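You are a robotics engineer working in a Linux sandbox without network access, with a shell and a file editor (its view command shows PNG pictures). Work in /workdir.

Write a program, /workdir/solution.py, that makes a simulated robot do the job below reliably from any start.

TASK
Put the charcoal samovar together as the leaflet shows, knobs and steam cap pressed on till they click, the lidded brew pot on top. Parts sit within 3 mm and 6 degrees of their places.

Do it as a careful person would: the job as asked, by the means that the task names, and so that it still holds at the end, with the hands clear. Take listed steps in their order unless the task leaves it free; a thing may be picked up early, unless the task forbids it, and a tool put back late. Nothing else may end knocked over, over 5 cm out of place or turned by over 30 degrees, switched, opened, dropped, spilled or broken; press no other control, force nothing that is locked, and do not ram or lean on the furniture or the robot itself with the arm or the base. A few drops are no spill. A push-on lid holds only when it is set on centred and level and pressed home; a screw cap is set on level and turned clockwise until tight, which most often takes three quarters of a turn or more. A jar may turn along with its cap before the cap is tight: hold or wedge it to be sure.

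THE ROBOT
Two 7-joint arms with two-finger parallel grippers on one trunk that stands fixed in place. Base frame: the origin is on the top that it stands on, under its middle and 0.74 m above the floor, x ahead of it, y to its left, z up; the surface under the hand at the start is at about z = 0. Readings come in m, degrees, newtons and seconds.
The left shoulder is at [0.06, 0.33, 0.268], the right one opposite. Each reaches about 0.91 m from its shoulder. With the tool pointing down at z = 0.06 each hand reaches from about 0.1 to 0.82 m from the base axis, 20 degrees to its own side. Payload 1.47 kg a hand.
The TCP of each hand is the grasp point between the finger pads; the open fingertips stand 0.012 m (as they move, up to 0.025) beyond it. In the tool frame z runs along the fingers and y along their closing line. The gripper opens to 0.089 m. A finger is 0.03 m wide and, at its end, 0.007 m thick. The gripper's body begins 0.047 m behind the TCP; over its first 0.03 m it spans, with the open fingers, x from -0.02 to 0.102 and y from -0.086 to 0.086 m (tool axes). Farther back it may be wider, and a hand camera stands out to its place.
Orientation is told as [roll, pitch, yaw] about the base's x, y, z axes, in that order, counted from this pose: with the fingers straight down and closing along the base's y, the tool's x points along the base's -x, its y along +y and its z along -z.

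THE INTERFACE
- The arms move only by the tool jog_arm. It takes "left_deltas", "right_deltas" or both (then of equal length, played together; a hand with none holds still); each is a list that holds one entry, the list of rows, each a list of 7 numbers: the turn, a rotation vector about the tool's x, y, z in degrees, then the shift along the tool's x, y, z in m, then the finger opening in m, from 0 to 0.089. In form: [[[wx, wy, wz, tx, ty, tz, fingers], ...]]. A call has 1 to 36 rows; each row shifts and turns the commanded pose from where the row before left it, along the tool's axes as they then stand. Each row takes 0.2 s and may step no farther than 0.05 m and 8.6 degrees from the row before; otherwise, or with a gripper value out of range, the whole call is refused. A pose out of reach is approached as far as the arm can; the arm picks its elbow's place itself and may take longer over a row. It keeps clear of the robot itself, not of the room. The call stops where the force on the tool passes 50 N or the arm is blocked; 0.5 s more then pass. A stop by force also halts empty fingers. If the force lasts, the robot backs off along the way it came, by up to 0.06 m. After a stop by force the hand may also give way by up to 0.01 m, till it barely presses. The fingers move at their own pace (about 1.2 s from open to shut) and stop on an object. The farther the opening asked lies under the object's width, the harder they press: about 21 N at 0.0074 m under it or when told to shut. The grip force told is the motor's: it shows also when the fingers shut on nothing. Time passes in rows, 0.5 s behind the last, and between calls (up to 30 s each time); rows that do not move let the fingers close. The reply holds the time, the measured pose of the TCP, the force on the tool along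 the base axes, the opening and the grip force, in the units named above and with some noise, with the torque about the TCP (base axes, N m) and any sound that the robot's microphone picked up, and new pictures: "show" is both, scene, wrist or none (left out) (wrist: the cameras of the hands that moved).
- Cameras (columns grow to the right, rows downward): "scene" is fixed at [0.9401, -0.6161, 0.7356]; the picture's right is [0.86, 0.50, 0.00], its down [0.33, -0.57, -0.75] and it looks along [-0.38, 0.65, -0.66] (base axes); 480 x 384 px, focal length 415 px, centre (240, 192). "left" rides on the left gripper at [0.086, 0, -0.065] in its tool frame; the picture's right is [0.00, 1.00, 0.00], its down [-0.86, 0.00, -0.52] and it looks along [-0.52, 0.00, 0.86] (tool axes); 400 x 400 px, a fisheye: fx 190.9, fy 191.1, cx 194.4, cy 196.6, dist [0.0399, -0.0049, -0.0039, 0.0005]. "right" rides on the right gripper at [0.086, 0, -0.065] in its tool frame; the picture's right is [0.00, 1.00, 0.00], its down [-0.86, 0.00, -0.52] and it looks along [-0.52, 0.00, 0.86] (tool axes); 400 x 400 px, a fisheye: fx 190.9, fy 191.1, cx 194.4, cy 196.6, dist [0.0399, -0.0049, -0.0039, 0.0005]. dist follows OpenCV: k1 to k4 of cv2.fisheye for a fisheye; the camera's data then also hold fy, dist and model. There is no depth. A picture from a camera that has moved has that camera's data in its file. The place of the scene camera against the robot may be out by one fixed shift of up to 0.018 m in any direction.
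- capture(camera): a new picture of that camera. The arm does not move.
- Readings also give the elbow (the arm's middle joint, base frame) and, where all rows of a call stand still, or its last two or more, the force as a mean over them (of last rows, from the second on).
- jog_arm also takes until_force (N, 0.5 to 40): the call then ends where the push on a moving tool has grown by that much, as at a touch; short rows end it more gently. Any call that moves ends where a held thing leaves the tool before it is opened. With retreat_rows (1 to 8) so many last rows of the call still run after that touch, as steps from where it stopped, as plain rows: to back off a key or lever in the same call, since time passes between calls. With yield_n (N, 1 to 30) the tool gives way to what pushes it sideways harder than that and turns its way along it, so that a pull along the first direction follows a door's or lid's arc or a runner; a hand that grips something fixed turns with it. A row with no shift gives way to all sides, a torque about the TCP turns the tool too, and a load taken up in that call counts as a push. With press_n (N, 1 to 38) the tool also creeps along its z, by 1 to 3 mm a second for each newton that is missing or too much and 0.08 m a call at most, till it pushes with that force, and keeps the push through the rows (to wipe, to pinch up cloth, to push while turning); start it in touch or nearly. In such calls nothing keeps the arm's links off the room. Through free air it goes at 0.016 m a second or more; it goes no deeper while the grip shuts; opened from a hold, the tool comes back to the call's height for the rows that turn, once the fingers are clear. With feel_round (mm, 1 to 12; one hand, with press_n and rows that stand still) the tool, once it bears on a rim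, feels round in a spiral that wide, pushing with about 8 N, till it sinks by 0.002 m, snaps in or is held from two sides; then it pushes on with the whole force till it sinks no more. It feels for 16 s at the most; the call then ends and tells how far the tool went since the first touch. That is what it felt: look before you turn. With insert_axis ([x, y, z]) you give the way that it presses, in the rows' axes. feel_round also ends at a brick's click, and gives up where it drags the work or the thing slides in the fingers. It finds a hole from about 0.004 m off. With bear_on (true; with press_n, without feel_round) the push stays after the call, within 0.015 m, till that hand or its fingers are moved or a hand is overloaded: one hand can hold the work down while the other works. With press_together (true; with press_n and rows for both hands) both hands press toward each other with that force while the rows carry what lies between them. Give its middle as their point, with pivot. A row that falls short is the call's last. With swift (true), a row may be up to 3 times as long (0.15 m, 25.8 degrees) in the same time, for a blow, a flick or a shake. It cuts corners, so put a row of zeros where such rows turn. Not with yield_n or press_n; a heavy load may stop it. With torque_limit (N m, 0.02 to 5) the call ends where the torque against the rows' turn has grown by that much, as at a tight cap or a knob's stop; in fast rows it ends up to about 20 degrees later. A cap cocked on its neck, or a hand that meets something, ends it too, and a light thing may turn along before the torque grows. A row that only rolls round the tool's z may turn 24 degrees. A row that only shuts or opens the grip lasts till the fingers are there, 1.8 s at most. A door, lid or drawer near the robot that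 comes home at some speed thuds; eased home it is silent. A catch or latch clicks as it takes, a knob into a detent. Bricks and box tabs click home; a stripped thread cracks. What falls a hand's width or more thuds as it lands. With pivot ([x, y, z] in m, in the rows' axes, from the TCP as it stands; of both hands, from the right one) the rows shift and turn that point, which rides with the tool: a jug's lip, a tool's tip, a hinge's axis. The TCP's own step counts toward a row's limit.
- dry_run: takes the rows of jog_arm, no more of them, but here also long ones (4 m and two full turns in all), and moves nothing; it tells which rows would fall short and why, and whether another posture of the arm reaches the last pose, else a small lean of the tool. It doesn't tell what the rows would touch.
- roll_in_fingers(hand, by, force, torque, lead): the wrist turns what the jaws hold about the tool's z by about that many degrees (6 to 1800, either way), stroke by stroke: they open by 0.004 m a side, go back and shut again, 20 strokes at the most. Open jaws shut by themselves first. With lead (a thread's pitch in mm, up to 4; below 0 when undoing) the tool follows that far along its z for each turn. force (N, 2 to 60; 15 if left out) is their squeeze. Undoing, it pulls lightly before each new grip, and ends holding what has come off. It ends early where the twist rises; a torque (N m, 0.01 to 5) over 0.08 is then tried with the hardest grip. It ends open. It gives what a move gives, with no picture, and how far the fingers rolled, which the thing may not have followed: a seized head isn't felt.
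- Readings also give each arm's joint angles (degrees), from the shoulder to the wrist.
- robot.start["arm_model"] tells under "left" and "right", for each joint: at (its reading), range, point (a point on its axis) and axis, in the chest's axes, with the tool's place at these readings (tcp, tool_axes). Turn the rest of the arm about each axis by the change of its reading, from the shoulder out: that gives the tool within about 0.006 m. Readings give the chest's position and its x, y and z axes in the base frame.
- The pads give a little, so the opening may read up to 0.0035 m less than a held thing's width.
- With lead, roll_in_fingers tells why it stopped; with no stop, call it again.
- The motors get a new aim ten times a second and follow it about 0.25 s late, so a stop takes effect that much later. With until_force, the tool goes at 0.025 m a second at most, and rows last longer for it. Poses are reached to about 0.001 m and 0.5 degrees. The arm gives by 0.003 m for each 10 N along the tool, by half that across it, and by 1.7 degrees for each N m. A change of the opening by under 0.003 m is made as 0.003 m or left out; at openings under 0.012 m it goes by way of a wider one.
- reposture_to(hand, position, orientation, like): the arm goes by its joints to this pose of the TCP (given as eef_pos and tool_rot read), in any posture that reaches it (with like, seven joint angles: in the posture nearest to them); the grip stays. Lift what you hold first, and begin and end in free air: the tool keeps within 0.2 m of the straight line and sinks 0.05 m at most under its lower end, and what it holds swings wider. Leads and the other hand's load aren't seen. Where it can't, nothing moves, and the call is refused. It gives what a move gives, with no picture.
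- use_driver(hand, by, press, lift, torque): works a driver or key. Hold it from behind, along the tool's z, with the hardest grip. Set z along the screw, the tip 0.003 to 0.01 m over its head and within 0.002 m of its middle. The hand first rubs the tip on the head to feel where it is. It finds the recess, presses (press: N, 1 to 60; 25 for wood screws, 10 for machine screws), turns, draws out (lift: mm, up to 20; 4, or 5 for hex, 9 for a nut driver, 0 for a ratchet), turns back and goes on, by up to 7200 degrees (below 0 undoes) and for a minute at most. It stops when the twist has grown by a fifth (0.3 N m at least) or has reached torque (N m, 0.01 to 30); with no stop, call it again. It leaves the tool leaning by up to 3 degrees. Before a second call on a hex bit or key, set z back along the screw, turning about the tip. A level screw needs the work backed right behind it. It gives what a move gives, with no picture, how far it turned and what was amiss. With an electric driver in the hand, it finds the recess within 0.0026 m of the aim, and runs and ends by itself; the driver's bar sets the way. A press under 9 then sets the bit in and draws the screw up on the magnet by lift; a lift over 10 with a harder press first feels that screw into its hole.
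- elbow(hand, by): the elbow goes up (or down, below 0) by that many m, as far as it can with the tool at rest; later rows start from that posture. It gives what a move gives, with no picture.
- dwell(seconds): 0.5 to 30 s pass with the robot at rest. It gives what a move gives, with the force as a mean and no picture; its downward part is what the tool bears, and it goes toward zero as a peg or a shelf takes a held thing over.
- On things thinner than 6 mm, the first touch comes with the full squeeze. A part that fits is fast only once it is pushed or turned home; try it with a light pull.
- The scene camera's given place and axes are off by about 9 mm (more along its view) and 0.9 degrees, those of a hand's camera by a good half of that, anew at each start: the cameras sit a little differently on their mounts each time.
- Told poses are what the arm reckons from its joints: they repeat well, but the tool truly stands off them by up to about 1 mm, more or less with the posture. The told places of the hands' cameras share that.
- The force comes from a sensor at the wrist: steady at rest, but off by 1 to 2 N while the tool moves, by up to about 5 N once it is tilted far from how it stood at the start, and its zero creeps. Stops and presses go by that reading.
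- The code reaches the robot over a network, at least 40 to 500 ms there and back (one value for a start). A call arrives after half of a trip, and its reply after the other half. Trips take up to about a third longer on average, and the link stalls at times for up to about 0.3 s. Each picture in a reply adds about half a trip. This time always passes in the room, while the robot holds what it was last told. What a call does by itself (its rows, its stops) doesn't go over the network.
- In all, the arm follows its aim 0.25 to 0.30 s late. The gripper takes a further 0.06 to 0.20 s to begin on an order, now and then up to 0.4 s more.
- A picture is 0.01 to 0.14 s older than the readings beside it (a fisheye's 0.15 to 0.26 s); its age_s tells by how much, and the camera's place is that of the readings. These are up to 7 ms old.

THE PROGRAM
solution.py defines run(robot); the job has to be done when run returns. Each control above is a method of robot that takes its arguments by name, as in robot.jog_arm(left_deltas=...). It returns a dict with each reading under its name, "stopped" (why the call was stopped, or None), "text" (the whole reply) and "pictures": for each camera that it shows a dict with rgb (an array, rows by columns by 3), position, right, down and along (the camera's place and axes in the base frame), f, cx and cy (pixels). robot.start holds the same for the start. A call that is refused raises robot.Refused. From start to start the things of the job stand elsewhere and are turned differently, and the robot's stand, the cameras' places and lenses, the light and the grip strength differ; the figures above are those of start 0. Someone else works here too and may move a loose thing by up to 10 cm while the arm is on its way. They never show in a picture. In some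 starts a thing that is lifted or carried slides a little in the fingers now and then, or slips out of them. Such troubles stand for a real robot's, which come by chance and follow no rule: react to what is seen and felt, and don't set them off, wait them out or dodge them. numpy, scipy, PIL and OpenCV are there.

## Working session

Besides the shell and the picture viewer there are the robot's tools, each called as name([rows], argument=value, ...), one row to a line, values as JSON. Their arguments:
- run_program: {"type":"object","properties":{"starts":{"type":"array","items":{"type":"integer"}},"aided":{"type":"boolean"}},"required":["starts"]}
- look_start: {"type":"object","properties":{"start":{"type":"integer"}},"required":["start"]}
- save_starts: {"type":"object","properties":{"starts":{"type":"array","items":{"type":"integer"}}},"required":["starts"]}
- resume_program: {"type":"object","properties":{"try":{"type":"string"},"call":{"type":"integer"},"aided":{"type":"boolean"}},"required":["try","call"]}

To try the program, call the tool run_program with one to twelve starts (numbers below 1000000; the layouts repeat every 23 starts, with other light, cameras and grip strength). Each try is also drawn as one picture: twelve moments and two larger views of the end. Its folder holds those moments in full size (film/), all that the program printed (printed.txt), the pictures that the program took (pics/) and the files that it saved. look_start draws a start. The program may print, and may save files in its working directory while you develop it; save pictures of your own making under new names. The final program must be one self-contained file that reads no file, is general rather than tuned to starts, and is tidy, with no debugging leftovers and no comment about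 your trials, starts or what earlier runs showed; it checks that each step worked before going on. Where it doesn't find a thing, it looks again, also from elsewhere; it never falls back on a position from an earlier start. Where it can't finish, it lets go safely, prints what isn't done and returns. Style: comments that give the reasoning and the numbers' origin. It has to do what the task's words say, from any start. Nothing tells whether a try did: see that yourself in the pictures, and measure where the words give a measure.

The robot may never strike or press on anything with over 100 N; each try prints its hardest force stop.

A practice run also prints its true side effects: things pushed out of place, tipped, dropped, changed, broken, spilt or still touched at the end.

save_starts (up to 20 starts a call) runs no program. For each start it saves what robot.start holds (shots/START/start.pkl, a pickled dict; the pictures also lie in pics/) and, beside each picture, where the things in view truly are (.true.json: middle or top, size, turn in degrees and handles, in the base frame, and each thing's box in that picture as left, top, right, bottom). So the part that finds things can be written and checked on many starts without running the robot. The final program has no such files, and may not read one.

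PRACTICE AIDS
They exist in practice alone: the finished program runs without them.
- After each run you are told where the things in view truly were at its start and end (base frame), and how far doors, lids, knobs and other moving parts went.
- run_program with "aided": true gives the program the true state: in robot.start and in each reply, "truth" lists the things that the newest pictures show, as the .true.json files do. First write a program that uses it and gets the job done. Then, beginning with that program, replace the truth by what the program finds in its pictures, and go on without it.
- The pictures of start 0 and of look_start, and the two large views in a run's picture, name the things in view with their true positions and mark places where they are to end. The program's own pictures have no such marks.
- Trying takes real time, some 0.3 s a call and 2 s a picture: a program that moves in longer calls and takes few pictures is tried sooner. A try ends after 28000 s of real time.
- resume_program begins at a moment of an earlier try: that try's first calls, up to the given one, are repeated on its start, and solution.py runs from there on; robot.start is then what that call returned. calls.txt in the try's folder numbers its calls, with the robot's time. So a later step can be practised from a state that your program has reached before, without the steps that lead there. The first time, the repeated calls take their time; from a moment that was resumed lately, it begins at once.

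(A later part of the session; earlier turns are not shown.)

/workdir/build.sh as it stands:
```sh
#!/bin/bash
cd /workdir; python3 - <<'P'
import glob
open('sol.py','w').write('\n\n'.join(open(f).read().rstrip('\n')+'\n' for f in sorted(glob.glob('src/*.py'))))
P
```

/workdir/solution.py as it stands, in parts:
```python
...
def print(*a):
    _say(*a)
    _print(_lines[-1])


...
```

```bash
cd /workdir; cat src/55_scene.py; sed -n 1,170p src/60_plan.py
```

```text
# ---------------------------------------------------------------- what is known of the table

class Scene:
    """The things as they are believed to lie. Parts are loose, placed on the samovar, or in a hand and in no list."""

    def __init__(self):
        self.samovar = self.leaflet = self.fixtures = None
        self.boards, self.loose, self.placed = [], [], []
        self.whole = SAMOVAR
        self.mishaps = []  # the tool poses of grasps that failed

    def things(self, *but):
        known = [self.samovar, self.leaflet, self.fixtures, *self.boards, *self.loose, *self.placed]
        return [thing for thing in known if thing and thing not in but]

    @property
    def assembly(self):
        """The samovar and what is on it, as one thing."""
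        return Thing(self.whole, self.samovar.pose)

    @property
    def top(self):
        return self.whole.high[2]

    def set_placed(self, parts):
        self.placed = parts
        pieces = [piece.moved(self.samovar.pose.inv @ part.pose) for part in parts for piece in part.kind.shape.pieces]
        self.whole = Kind(SAMOVAR.name, SAMOVAR.shape.pieces + pieces, 2, period=360)

    def move_samovar(self, pose):
        for part in self.placed:
            part.pose = pose @ self.samovar.pose.inv @ part.pose
        self.samovar.pose = pose

    def ground(self, points):
        """The height of the table or board under points."""
        height = np.zeros(points.shape[:-1])
        for board in self.boards:
            local = abs(board.pose.inv(points))
            height[(local[..., 0] < BOARD_HALF[0] * MM) & (local[..., 1] < BOARD_HALF[1] * MM)] = BOARD_TOP * MM
        return height

    def floor(self, points):
        """How low a hand may go. Before the things are found, it stays over the samovar's 0.15 m and, near the
        robot, over the leaflet's 0.265 m. Later it keeps over the tea glasses that stand beyond the left board."""
        if not self.boards:
            return np.where(points[..., 0] < FIELD[0, 0] + 0.02, 0.275, 0.155)
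        beyond = points[..., 1] > max(board.pose.p[1] for board in self.boards) + 0.26
        return np.where(beyond, 0.11, self.ground(points))

    def space(self, *but):
        return Space(self.things(*but), self.floor)


AROUND = [heading(azimuth) for azimuth in range(0, 360, 15)]
Way = namedtuple('Way', 'poses joints')  # joints: the angles at the last pose


class Space:
    """The room that some things and the floor leave for a hand and its arm."""

    EASY = 0.008  # more room than this round the hand is no gain

    def __init__(self, things, floor):
        self.floor, self.strains = floor, {}
        self.points = np.asfortranarray(np.vstack([np.zeros((0, 3))] + [thing.cloud for thing in things]))
        # The leaflet is found to within a centimetre or so, and a touch high up could tip it. A touch of its foot,
        # against which a part may lie, does no harm: it counts as a gap of 1.5 mm, which is dear but allowed.
        leaflet = np.concatenate([[]] + [np.full(len(thing.cloud), thing.kind is LEAFLET) for thing in things])
        self.slack = leaflet * np.where(self.points[:, 2] > 0.025, np.minimum(self.points[:, 2] / 12, 0.015), -0.0015)
        # What the arm's links could meet: a sample of all that is tall, and all of the leaflet's top edge.
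        self.tall = np.union1d(np.flatnonzero(self.points[:, 2] > 0.08)[::5], np.flatnonzero(self.points[:, 2] > 0.26))

    def height(self, tool, hand, behind=1):
        """Of the hand's lowest corner over the floor; only corners behind that tool z count."""
        corners = tool(hand.corners[hand.corners[:, 2] < behind])
        return (corners[:, 2] - self.floor(corners)).min()

    def room(self, tool, hand, shifts=((0, 0, 0),), most=EASY):
        """The narrowest gap between the things and the hand at that pose, shifted in these ways."""
        shifts = np.array(shifts) @ tool.R
        local = tool.R.T @ (self.points.T - tool.p[:, None])

        def within(points, slack, low, high):
            outside = np.maximum(low[:, None] - points, points - high[:, None])
            return np.flatnonzero(np.maximum(np.maximum(*outside[:2]), outside[2]) < most + slack)

        near = within(local, self.slack, hand.low + shifts.min(0), hand.high + shifts.max(0))
        local, slack = local[:, near], self.slack[near]
        for shift in shifts:
            if most > 0:
                near = within(local, slack, hand.low + shift, hand.high + shift)
                most = (hand.distance(local[:, near].T - shift) - slack[near]).min(initial=most)
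        return most

    def link_room(self, chain, joints):
        """The narrowest gaps between the things and the arm's links, which are 55 mm in radius, and between them and
        the shoulder. That is a drum which reaches 14 cm inward, and a bulge of 72 mm radius that slants from it to the
        upper arm. Both can nudge the leaflet's top corner; with the second joint beyond 52 degrees the bulge would bear
        down on it, and counts as a link. These sizes were measured on the arm, with the leaflet's edge as the gauge."""
        tall, slack = self.points[self.tall], self.slack[self.tall]
        _, points, axes = chain.forward(joints)

        def distances(a, b):
            off = tall - a
            return np.linalg.norm(off - np.clip(off @ (b - a) / ((b - a) @ (b - a)), 0, 1)[:, None] * (b - a), axis=1)

        root, upward, inward = points[0], unit(points[2] - points[0]), -np.sign(axes[1, 1]) * chain.side * axes[1]
        bulge = distances(root + 0.035 * upward + 0.075 * inward, root + 0.19 * upward) - 0.072
        drum = np.maximum(distances(root, root + inward) - 0.056, (tall - root) @ inward - 0.14)
        links = np.min([distances(a, b) for a, b in pairwise(points[[0, 2, 3, 4, 6]])], 0) - 0.055 - slack
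        links = np.minimum(links, np.maximum(bulge - slack, (52 - joints[1]) * 0.003))
        return links.min(initial=1), np.minimum(bulge, drum).min(initial=1)

    def strain(self, arm, tool):
        """0 for an easy posture, growing towards the limits, inf beyond them. The limits keep off the stretched
        elbow, the straight wrist (where the arm flips), the ends of the joints' ranges, the things and the parked
        hand. A hand that leans sideways needs some of the last joint's range to rise. The shoulder can do no more
        than nudge the leaflet, so that is dear but no limit. Like poses within reach share one answer."""
        if np.linalg.norm(arm.chain.wrist(tool)) > REACH - 0.002:
            return np.inf
        key = arm.name, *np.round(tool.p / 0.01), *np.round(tool.R.ravel() / 0.03)
        if key not in self.strains:
            self.strains[key] = np.inf
            if (q := arm.chain.solve(tool)) is not None:
                links, shoulder = self.link_room(arm.chain, q)
                margins = np.array([q[3] - 30, 172 - q[3], q[5] - 14, 150 - q[5], 110 - abs(q[4]), links / MM,
                                    168 - abs(q[6]) - abs(q[4]) / 2, 220 + arm.chain.side * tool.p[1] / MM])
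                if margins.min() >= 0:
                    nudge = 1.5 * max(1 - shoulder / 0.01, 0)
                    self.strains[key] = (np.maximum(1 - margins / 25, 0) ** 2).sum() + nudge
        return self.strains[key]

    def access(self, tool, width, rise, clearances):
        """The cost of the narrow places for a hand that carries a part straight up or down by rise, and that
        comes or goes along its fingers, opened by one of the clearances; and the best opening.
        The camera and the gripper's body, less well measured than the fingers, keep 6 mm off the floor."""
        best = np.inf, None
        if self.height(tool, hand_at(width), behind=-0.04) < 0.006:
            return best
        carrying = self.room(tool, hand_at(width), np.arange(0, rise + MM, 0.0125)[:, None] * Z)
        for k, clearance in enumerate(clearances):
            opening = min(width + clearance, WIDE)
            room = self.room(tool, hand_at(opening), np.linspace(0, -HOVER, 4)[:, None] * tool.axis, carrying)
            # Under 3 mm, the errors of sight and a slight slide in the fingers begin to add up to a touch.
            cost = (1 - room / self.EASY) ** 2 + 2 * max(1 - room / 0.003, 0) + 0.3 * k
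            if room > 0.001 and cost < best[0]:
                best = cost, opening
            if room == carrying:
                break
        return best

    def way_up(self, arm, pose, hand, height):
        """How the hand can rise from that pose to that height, or None. Where the arm can't reach so high, the hand
        is drawn back as it rises. From under the samovar's belly and fittings it may have to step out first."""
        low, needed = arm.chain.solve(pose), self.room(pose, hand, most=0.002) - MM
        inward, back = unit(at_height(arm.chain.shoulder - pose.p, 0)), -at_height(pose.axis, 0)
        rise = Z * max(height - pose.p[2], 0)
        retreats = [0 * Z, 0.03 * inward, 0.06 * back, 0.06 * inward, 0.12 * back, 0.1 * inward]
        ways = [[rise + retreat] for retreat in retreats + [0.06 * way for way in AROUND[::3]]]
        if pose.p[2] < 0.12:
            ways += [[length * way, length * way + rise] for length in (0.025, 0.05, 0.1, 0.15) for way in AROUND[::2]]

        def free(start, end):
            shifts = np.linspace(start, end, int(np.linalg.norm(end - start) / 0.008) + 2)[1:]
            return self.room(pose, hand, shifts, 0.002) >= needed

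        for shifts in ways:
            poses = [pose.shifted(shift) for shift in shifts]
            q = arm.chain.solve(poses[-1])
            if (q is not None and q[3] > 22 and q[5] > 8 and abs(q[6]) < 172
                    and (low is None or abs(q[6] - low[6]) < 90)
                    and all(self.height(out, hand) > 0.003 and self.strain(arm, out) < np.inf for out in poses[:-1])
                    and all(free(*leg) for leg in pairwise([0 * Z] + shifts))):
                return Way(poses, q)
        return None
# ---------------------------------------------------------------- planning grasps and views
# Costs are in one measure: 1 is about as bad as a joint at its limit or a gap that has all but closed.

HOVER = 0.045  # the open hand stops this far back from a grasp to look
LIFT = 0.025   # a part goes straight up by this much first, which takes the key out of its holder
MOST_LEAN = 62  # at more the gripper's side meets the table

# Where a part can be pinched: the height on its axis and the width there, how far the fingertips should reach past
# that point (all mm), the directions of the closing line, and a cost. Holds by the ends are for tight places.
HOLDS = {GRIP: [(0, 18, 7, AROUND, 0), (0, 55, 7, (Z, -Z), 1.5)],
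         KEY: [(38.2, 5.8, 10, (Y, -Y), 0), (38.2, 31.8, 7, (X, -X), 0.5), (38.2, 31.8, 4.5, (X, -X), 0.7),
               (18.75, 18, 6, AROUND, 1)],
         FLUE: [(107, 32, 12, AROUND, 0.2), (13, 32, 12, AROUND, 0.2), (60, 32, 12, AROUND, 0)],
         LID: [(26, 43.2, 6.5, AROUND, 0)],
         CAP: [(11, 16.8, 6, AROUND, 0), (4, 16.8, 6, AROUND, 0.2), (8.85, 17.7, 6, (Z, -Z), 1)],
         KNOB: [(16.6, 19.6, 7.5, AROUND, 0), (4, 17.2, 5, AROUND, 0.5), (10.4, 20.8, 6, (Z, -Z), 1)],
         CROWN: [(28.6, 58, 8.6, AROUND, 0), (3, 43.8, 5, AROUND, 0.5), (17, 34, 12, (Z, -Z), 1)],
         POT: [(32, 58, 12, AROUND, 0), (26, 52, 12, (Z, -Z), 1)],
         POT_LID: [(20, 13.6, 5.5, AROUND, 0), (8, 40, 6, AROUND, 0.5)]}

Grasp = namedtuple('Grasp', 'pose width cost')  # pose: of the tool, in the part's frame
Placing = namedtuple('Placing', 'cost pose opening')  # pose: of the part
Plan = namedtuple('Plan', 'cost arm grasp opening placing')


@cache
def grasps_of(kind):
    """The holds with the hand pitched about the closing line, and with the part in the middle of the pads or near
    a corner of them, which lets a leaning hand come closer to the ground."""
    grasps = []
    for height, width, depth, lines, cost in HOLDS[kind]:
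        frames = [Pose(Z * height * MM, swing(Y, line)) for line in lines]
        for pitch, side, past in product(range(0, 360, 10), (0, 5, -5, 9.5, -9.5, 12, -12), {depth, min(depth - 2, 5)}):
            R = turn(Y * pitch) @ DOWN
            tool = Pose(-R @ (side * MM, 0, tip_of(width * MM) - past * MM), R)
            grasps += [Grasp(frame @ tool, width * MM, cost + (side / 15) ** 2 + 0.05 * (depth - past))
                       for frame in frames]
    return grasps


def symmetries(kind, period=None):
    """The turns of a part about its middle that change nothing."""
    return [Pose().nudged(np.r_[0, 0, 0, flip, 0, 0], kind.middle) @ Pose(R=turn(Z * spin))
            for flip in (0, 180)[:1 + kind.reversible] for spin in range(0, 360, period or kind.period or 15)]


def lean_cost(downward, easy=MOST_LEAN):
    lean = np.degrees(np.arccos(np.clip(downward, -1, 1)))
    return np.where(lean <= MOST_LEAN, (lean / easy) ** 2, np.inf)


class Destination:
    """Where a part may be put: in any of the attitudes at any of the level sites, each a pose with a cost.
    by_ends tells whether it may be held by its ends for that."""

    def __init__(self, space, attitudes, sites, easy_lean, rise, by_ends=True):
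        self.space, self.easy_lean, self.rise, self.by_ends, self.known = space, easy_lean, rise, by_ends, {}
        self.attitudes, self.sites = attitudes, sorted(sites, key=lambda site: site[0])
        self.costs = np.array([cost for cost, _ in attitudes])
        self.ups = np.array([pose.R[2] for _, pose in attitudes])

    def priors(self, axes):
        """The cost of each attitude for a tool that points along these axes of the part."""
        return lean_cost(-axes @ self.ups.T, self.easy_lean) + self.costs

    def visit(self, arm, tool, width):
        """The cost of setting down with the tool at that pose, and the opening to let go with."""
        key = arm.name, width, *np.round(tool.p, 4), *np.round(tool.R.ravel(), 2)
            # Where a corner of the pads meets the ground first, the part may fall the last few millimetres.
            fall = max(MM - self.space.height(tool, hand_at(width)), 0)
            cost, opening = fall / 0.004 if fall < 0.006 else np.inf, None
            tool = tool.shifted(Z * fall)
            for pose in (tool, tool.shifted(Z * self.rise)):
                if cost < np.inf:
                    cost += self.space.strain(arm, pose) / 2
            if cost < np.inf:
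                narrowness, opening = self.space.access(tool, width, self.rise, (0.012, 0.007))
                cost += narrowness
            self.known[key] = cost, opening

    def best(self, arm, grasp, limit=np.inf, now=None):
        """The best placing under the limit for a part in that grasp, or None; near the tool's pose now, if given."""
        priors, best = self.priors(grasp.pose.axis), None
        for k in np.argsort(priors):
            for site_cost, site in self.sites:
                pose = site @ self.attitudes[k][1]
                cost, tool = priors[k] + site_cost, pose @ grasp.pose
                if cost >= limit - 0.05:
                    break
                if now:
                    cost += np.linalg.norm(turn_of(now.R.T @ tool.R)) / 40 + span(now.p, tool.p) / 0.05
                if cost < limit:
                    more, opening = self.visit(arm, tool, grasp.width)
                    if cost + more < limit:
                        best, limit = Placing(cost + more, pose, opening), cost + more
        return best


def onto(scene, part, seat):
    """A part's seat as a destination. The part comes in from above all that is built, and the hand stays near
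    upright. The key alone, which hardly stands by itself, may be brought straight from lying with a leaning hand.
    Fingers on a part's ends would land on the seat: even a grip is only 2 mm longer than its forks at each end."""
    kind = part.kind
    rise = scene.top + 0.02 - Thing(kind, seat).cloud[:, 2].min()
    return Destination(scene.space(part), [(0, Pose(R=seat.R) @ s) for s in symmetries(kind)], [(0, Pose(seat.p))],
                       MOST_LEAN if kind is KEY else 32, rise, by_ends=False)


def aside(scene, part, arms, tilts, bound_for):
    """A free spot on a board as a destination, for the part tilted in one of these ways (cost, degrees). The spot is
    within easy reach of the arm that is nearest now, and of the other if only that can go on to where it is bound."""
    kind = part.kind
    attitudes = []
    for (cost, tilt), spin in product(tilts, symmetries(kind, 15)):
        pose = Pose(R=turn(X * tilt)) @ spin
        # A lying pot is rolled by 30 degrees, till spout or handle touch down; level, they are in the fingers' way.
        if kind is not POT or tilt < 45 or 0.4 < abs(pose.R[2, 0]) < 0.6:
            attitudes.append((cost, pose.shifted(-at_height(pose(kind.middle), pose(kind.cloud)[:, 2].min()))))
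    half = np.array(BOARD_HALF) * MM - kind.high[1] - 0.025
    spots = np.vstack([board.pose(at_height(lattice(-half, half, 0.015).reshape(-1, 2), BOARD_TOP * MM))
                       for board in scene.boards])
    taken = np.vstack([thing.cloud for thing in scene.things(*scene.boards)])
    room = KDTree(taken[:, :2]).query(spots[:, :2])[0] - span(attitudes[-1][1](kind.cloud), 0).max()
    costs = np.where(room > 0.008, np.maximum(1 - room / 0.06, 0) ** 2, np.inf) + span(spots, part.middle)
    arm = min(arms, key=lambda arm: span(arm.chain.shoulder, part.middle))
    for carrier in [arm] if span(arm.chain.shoulder, bound_for) < 0.68 else arms:
        costs += np.maximum(span(spots, carrier.chain.shoulder) - 0.56, 0) / 0.05
    space, sites = scene.space(part), []
    # A site is turned so that a hand can lean over it from the side to which the part's top is tilted.
    leaning = Pose(0.035 * Z, turn(X * 45) @ turn(Z * 90) @ DOWN)
    while len(sites) < 48 and costs.min() < np.inf:
        spot, cost = spots[costs.argmin()], costs.min()
        costs[span(spots, spot) < 0.05] = np.inf
        for yaw in (0, 30, 150, 180, 210, 330):
            site = Pose(spot, turn(Z * (bearing(spot - arm.chain.shoulder) + yaw)))
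            ease = min(space.strain(arm, tool) + 2 - space.room(tool, hand_at(0.04), most=0.02) / 0.01
                       for tool in (site @ leaning, site @ leaning @ Pose(R=turn(Z * 180))))
            sites.append((cost + min(ease, 1.5), site))
    return Destination(space, attitudes, sites, MOST_LEAN, LIFT)


def resting_places(scene, arms, part, bound_for):
    """Where a part can be put to be taken anew, and whether that rights it: on its foot, or else on its side,
    tilted as it is seen to lie. A squat part may be let go over its foot at up to 0.6 of the tilt that topples it."""
    kind = part.kind
    if kind is not GRIP:
        topple = bearing((kind.middle[2], kind.cloud[kind.cloud[:, 2] < 0.2 * MM, 0].max()))
        tilts = [(1.5, 0)] if kind is KEY else [(0, 0), (0.5, 0.4 * topple), (1.5, 0.6 * topple)]
        yield aside(scene, part, arms, tilts, bound_for), part.tipped
    if part.tipped or kind is KEY:
        lying = {KEY: 100, CAP: 97, POT: 90}.get(kind, 90 if kind.reversible else 85)
        yield aside(scene, part, arms, [(0, lying)] + [(0.5, 120)] * (kind in (KNOB, CAP)), bound_for), False


def trapped(scene, space, arm, tool, hand):
    """Whether a hand at that pose beside the samovar has no way up to where it can pass over it."""
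    return (span(tool.p, scene.samovar.pose.p) < 0.22
            and not space.way_up(arm, tool, hand, tool.p[2] + scene.top + 0.02 - tool(hand.corners)[:, 2].min()))


def plan_move(scene, arms, part, destination, limit=np.inf):
    """The best arm, grasp and placing to bring the part to the destination at a cost under the limit, or None."""
    space, own = scene.space(part), Space([part], scene.floor)
    grasps = [grasp for grasp in grasps_of(part.kind) if destination.by_ends or abs(grasp.pose.R[2, 1]) < 0.5]
    axes = np.array([grasp.pose.axis for grasp in grasps])
    # A part that is held far to one side of its middle would swing down in the fingers.
    levers = span(part.pose([grasp.pose(Z * tip_of(grasp.width)) for grasp in grasps]), part.middle)
    picking = (np.array([grasp.cost for grasp in grasps]) + lean_cost(-axes @ part.pose.R[2])
```

```bash
cd /workdir; sed -n 171,340p src/60_plan.py
```

```text
               + (np.maximum(levers - 0.02, 0) / 0.02) ** 2)
    priors = picking + destination.priors(axes).min(1) + (destination.sites or [(np.inf,)])[0][0]
    best = Plan(limit, *[None] * 4)
    for k in np.argsort(priors):
        if priors[k] >= best.cost - 0.15:
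            break
        grasp = grasps[k]
        tool = part.pose @ grasp.pose
        if space.height(tool, hand_at(grasp.width)) < 0.0007 or own.room(tool, hand_at(grasp.width + 0.0015)) <= 0:
            continue
        # Each failure of a like grasp counts against this one, so that a new try goes another way.
        picking[k] += sum(np.linalg.norm(bad.p - tool.p) < 0.008 and angle(bad.axis, tool.axis) < 15
                          and abs(bad.R[:, 1] @ tool.R[:, 1]) > 0.9 for bad in scene.mishaps)
        narrowness = None
        for arm in arms:
            strain = sum(space.strain(arm, pose) for pose in (tool, tool.shifted(-HOVER * tool.axis))) / 2
            if priors[k] + strain >= best.cost:
                continue
            if narrowness is None:
                narrowness, opening = space.access(tool, grasp.width, 2 * LIFT, (0.02, 0.011, 0.006))
                if opening and own.room(tool, hand_at(opening), np.linspace(0, -HOVER, 6)[:, None] * tool.axis) < MM:
                    narrowness = np.inf
            cost = picking[k] + strain + narrowness
            if cost < best.cost and (placing := destination.best(arm, grasp, best.cost - cost)):
                loaded = Hand(grasp.width, Thing(part.kind, grasp.pose.inv))
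                if not (trapped(scene, space, arm, tool.shifted(Z * LIFT), loaded)
                        or trapped(scene, space, arm, tool.shifted(-HOVER * tool.axis), hand_at(opening))):
                    best = Plan(cost + placing.cost, arm, grasp, opening, placing)
    return best if best.arm else None


def plan_shove(scene, arms, part):
    """For a part that cannot be grasped where it lies: the arm, the tool pose beside it, and the stroke with which
    the shut fingertips push it to a place with more room and in easier reach, away from the table's far edge.
    Their flat sides push straightest; slanted or off the part's middle, they get farther under the samovar."""
    space, own, hand = scene.space(part), Space([part], scene.floor), hand_at(0)
    things, footprints = KDTree(space.points), KDTree(space.points[:, :2])
    start = at_height(part.middle, scene.ground(part.middle) + 0.002)  # the fingertips keep 2 mm over the ground

    def plight(spot):
        """Bad places: beside other things, far out, and before the leaflet, which leaves the forearm no room."""
        reach = min(span(spot, arm.chain.shoulder) for arm in arms)
        return (max(0.08 - footprints.query(spot[:2])[0], 0) / 0.02 + max(reach - 0.56, 0) / 0.05
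                + max(0.24 - span(spot, scene.leaflet.middle), 0) / 0.025)

    tightest, strokes = min(things.query(part.cloud)[0].min(), 0.003) - MM, []
    for way, length in product(AROUND, (0.025, 0.045, 0.07, 0.1)):
        path, end = np.linspace(0, length, 12)[:, None] * way, part.middle + length * way
        if (FIELD[0, 0] + 0.05 < end[0] < min(max(part.middle[0] + 0.01, 0.64), FAR_EDGE - 0.03)
                and things.query(part.cloud + path[:, None])[0].min() >= tightest
                and scene.ground(part.middle + path).max() <= scene.ground(part.middle)):
            # A little chance makes each shove another, so that a part which only lies the wrong way gets rolled.
            cost = plight(end) + 3 * (plight(end) > plight(start)) + length / 0.2 + 0.5 * np.random.rand()
            strokes.append((cost, way, length))
    options = []
    for spin, pitch, roll in product(range(0, 360, 15), range(-60, 61, 15), (0, -20, 20, -40, 40)):
        R = turn(Z * spin) @ turn(X * roll) @ turn(Y * pitch) @ DOWN
        corners = hand.corners @ R.T
        tool = Pose(start - corners[corners[:, 2] < corners[:, 2].min() + MM].mean(0), R)
        if (lean := lean_cost(-R[2, 2])) < np.inf and space.height(tool, hand, behind=-0.04) > 0.006:
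            for (cost, way, length), off in product(strokes, (0, -0.005, 0.005)):
                slant = abs((spin - bearing(way) + 45) % 90 - 45)
                options.append((cost + lean + abs(roll) / 40 + slant / 30 + abs(off) / 0.005, tool, way, length, off))
    for _, tool, way, length, off in sorted(options, key=lambda option: option[0]):
        able = [arm for arm in arms if space.strain(arm, tool) < 2.5]
        # The lowest edge of the fingertips begins 15 mm behind the part.
        behind = 0.015 + ((part.middle - part.cloud) @ way).max()
        tool, stroke = tool.shifted(off * np.cross(Z, way) - behind * way), (length + 0.012) * way
        # From over a board they still meet a part beside it: the flattest is 17 mm high, the board 10.
        if able and space.height(tool, hand) < 0:
            tool = tool.shifted(Z * (0.0035 - space.height(tool, hand)))
        if not able or space.room(tool, hand, [0 * X, stroke / 2, stroke], 0.003) < 0.003:
            continue
        coming = np.linspace(0, -HOVER, 5)[:, None] * tool.axis
        shifts = np.vstack([coming, np.linspace(0, 1, 12)[:, None] * stroke, stroke + coming])
        if (space.height(tool, hand) > 0 and own.room(tool, hand, coming) > 0.002
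                and space.room(tool, hand, shifts) > 0.003):
            for arm in sorted(able, key=lambda arm: span(arm.chain.shoulder, part.middle)):
                ends = tool.shifted(coming[-1]), tool.shifted(shifts[-1])
                if (all(space.strain(arm, pose) < 2.5 for pose in (tool, tool.shifted(stroke), *ends))
                        and not any(trapped(scene, space, arm, pose, hand) for pose in ends)):
                    return arm, tool, stroke
    raise Trouble(f'no hand can get at the {part.kind.name}')


def plan_press(scene, arms, part):
    """The arm and the tool pose with which the shut fingertips rest on top of a part.
    A hand that has to lean touches with the outer edge of one tip, 7 mm from the middle."""
    destination, options = onto(scene, part, part.pose), []
    for arm, lean in product(arms, range(-30, 31, 10)):
        R = turn(X * lean) @ DOWN
        contact = (0, -0.007 * np.sign(lean), tip_of(0))
        grasp = Grasp(Pose(Z * part.kind.high[2] - R @ contact, R), 0, 0)
        if placing := destination.best(arm, grasp):
            options.append((placing.cost + 0.3 * arm.parked, arm, placing.pose @ grasp.pose))
    if not options:
        raise Trouble(f'no hand can get at the {part.kind.name} to press it')
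    return min(options, key=lambda option: option[0])[1:]


def viewpoints(scene, arm, target, distance, count, elevations, subject=None):
    """Up to count tool poses from which the camera sees the target from different sides, in an order that turns
    the wrist one way. subject is the thing that is looked at."""
    space, hiders = scene.space(), scene.things(subject)
    outward = np.cross(unit(at_height(target - arm.chain.shoulder, 0)), Z)
    options = []
    for yaw, elevation, farther, lean in product(range(0, 360, 20), elevations, (1, 1.3, 1.7), (0, 15, 30)):
        direction = turn(Z * yaw) @ turn(Y * elevation) @ -X
        R = turn(outward * lean) @ turn(Z * yaw) @ DOWN
        if angle(R @ LENS.axis, -direction) < 35:
            cost = 2 * (farther - 1) + lean / 40 + abs(elevation - elevations[0]) / 40
            options.append((cost, direction, Pose(target + farther * distance * direction - R @ LENS.p, R)))

    @cache
    def cost_of(k):
        cost, direction, tool = options[k]
        eye, hand = tool(LENS.p), hand_at(WIDE)
        if (space.height(tool, hand) < 0.015 or space.strain(arm, tool) == np.inf
                or space.room(tool, hand, most=0.015) < 0.015
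                or hand.cast(LENS.p, -direction[None] @ tool.R, 0.005)[0] < np.inf):
            return np.inf
        rays = unit(target + 0.008 * SIGHTS[::20] - eye)
        hidden = np.min([np.full(len(rays), 9)] + [thing.cast(eye, rays)[0] for thing in hiders], 0)
        return cost + space.strain(arm, tool) + 3 * np.mean(hidden < np.linalg.norm(target - eye) - 0.02)

    chosen = []
    spacing = min(55, 170 / count)
    for _ in range(count):
        crowding = [sum(4 * max(1 - angle(direction, options[j][1]) / spacing, 0) ** 2 for j in chosen)
                    for _, direction, _ in options]
        best, least = None, 5
        for k in sorted(range(len(options)), key=lambda k: options[k][0] + crowding[k]):
            if options[k][0] + crowding[k] < least - 0.05 and cost_of(k) + crowding[k] < least:
                best, least = k, cost_of(k) + crowding[k]
        chosen += [] if best is None else [best]
    poses = sorted((options[k][2] for k in set(chosen)), key=lambda tool: arm.chain.solve(tool)[6])
    return poses if arm.read('joint angles')[6] < 0 else poses[::-1]


def plan_route(scene, arm, goal, opening):
    """The lowest way to the goal: the poses by which the hand rises, those by which it comes down, and the joint
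    angles at the first of these, to which it swings. Since anything may have been moved by 10 cm, it passes over the
    height of the tallest loose part, and over the samovar's within that much of it."""
    chain, space = arm.chain, scene.space()
    tallest = max([0.065] + [top for part in scene.loose if (top := part.cloud[:, 2].max()) < 0.14])
    leaving, hand = Hand(arm.width, arm.load), Hand(arm.width if arm.load else opening, arm.load)

    def clear(q):
        tool = chain.forward(q)[0]
        corners = tool(hand.corners)
        if scene.samovar:
            near = span(corners, scene.samovar.pose.p) < 0.2
            if (corners[:, 2] < np.where(near, scene.top, tallest) + 0.015).any():
                return False
        return (space.height(tool, hand) > 0.015 and space.room(tool, hand, most=0.02) == 0.02
                and space.link_room(chain, q)[0] > 0)

    for height in np.arange(min(arm.pose.p[2], goal.p[2]), 0.45, 0.025):
        up = space.way_up(arm, arm.pose, leaving, height)
        if down := up and space.way_up(arm, goal, hand, height):
            turns = abs(down.joints - up.joints)
            if all(map(clear, np.linspace(up.joints, down.joints, int(turns[:6].max() / 2 + turns[6] / 15) + 2))):
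                return up.poses, down.poses[::-1] + [goal], down.joints
    raise NoWay(f'the {arm.name} arm finds no free way')
```

```bash
cd /workdir; ./build.sh; cp sol.py solution.py; cp sol.py tmp/sol_042.py; rm -rf tmp/src_042; cp -r src tmp/src_042; grep -c "_say\|harness\|pickle" solution.py; ./py -c "import solution; print('ok')"; timeout 500 ./py tmp/pt.py 13 10 2>&1 | tail -4 | cut -c1-200
```

```text
0
ok
13 OK [ 0.65 -0.02] R>grip:r7.6/10/10/t90E grip:r5.5/40/40 [12s] grip:r0.7/0/15  key:r0.5/0/0 flue:r0.3/10/10  lid:l0.2/10/10  cap:r0.8/10/10 P10 knob:r0.4/10/10 P10 knob:r0.2/0/0 P10 rown:l0.5/12/20 
10 OK [ 0.51 -0.08] grip:r4.4/0/15 grip:r0.5/0/15  key:r0.8/10/10 flue:r1.7/30/30  lid:l0.2/11/0  cap:r2.7/20/20 P10 [14s] knob:r1.0/20/20 P10 knob:r1.7/20/20 P10 rown:l0.1/19/0  pot:l0.0/0/0  lid:l0.
```

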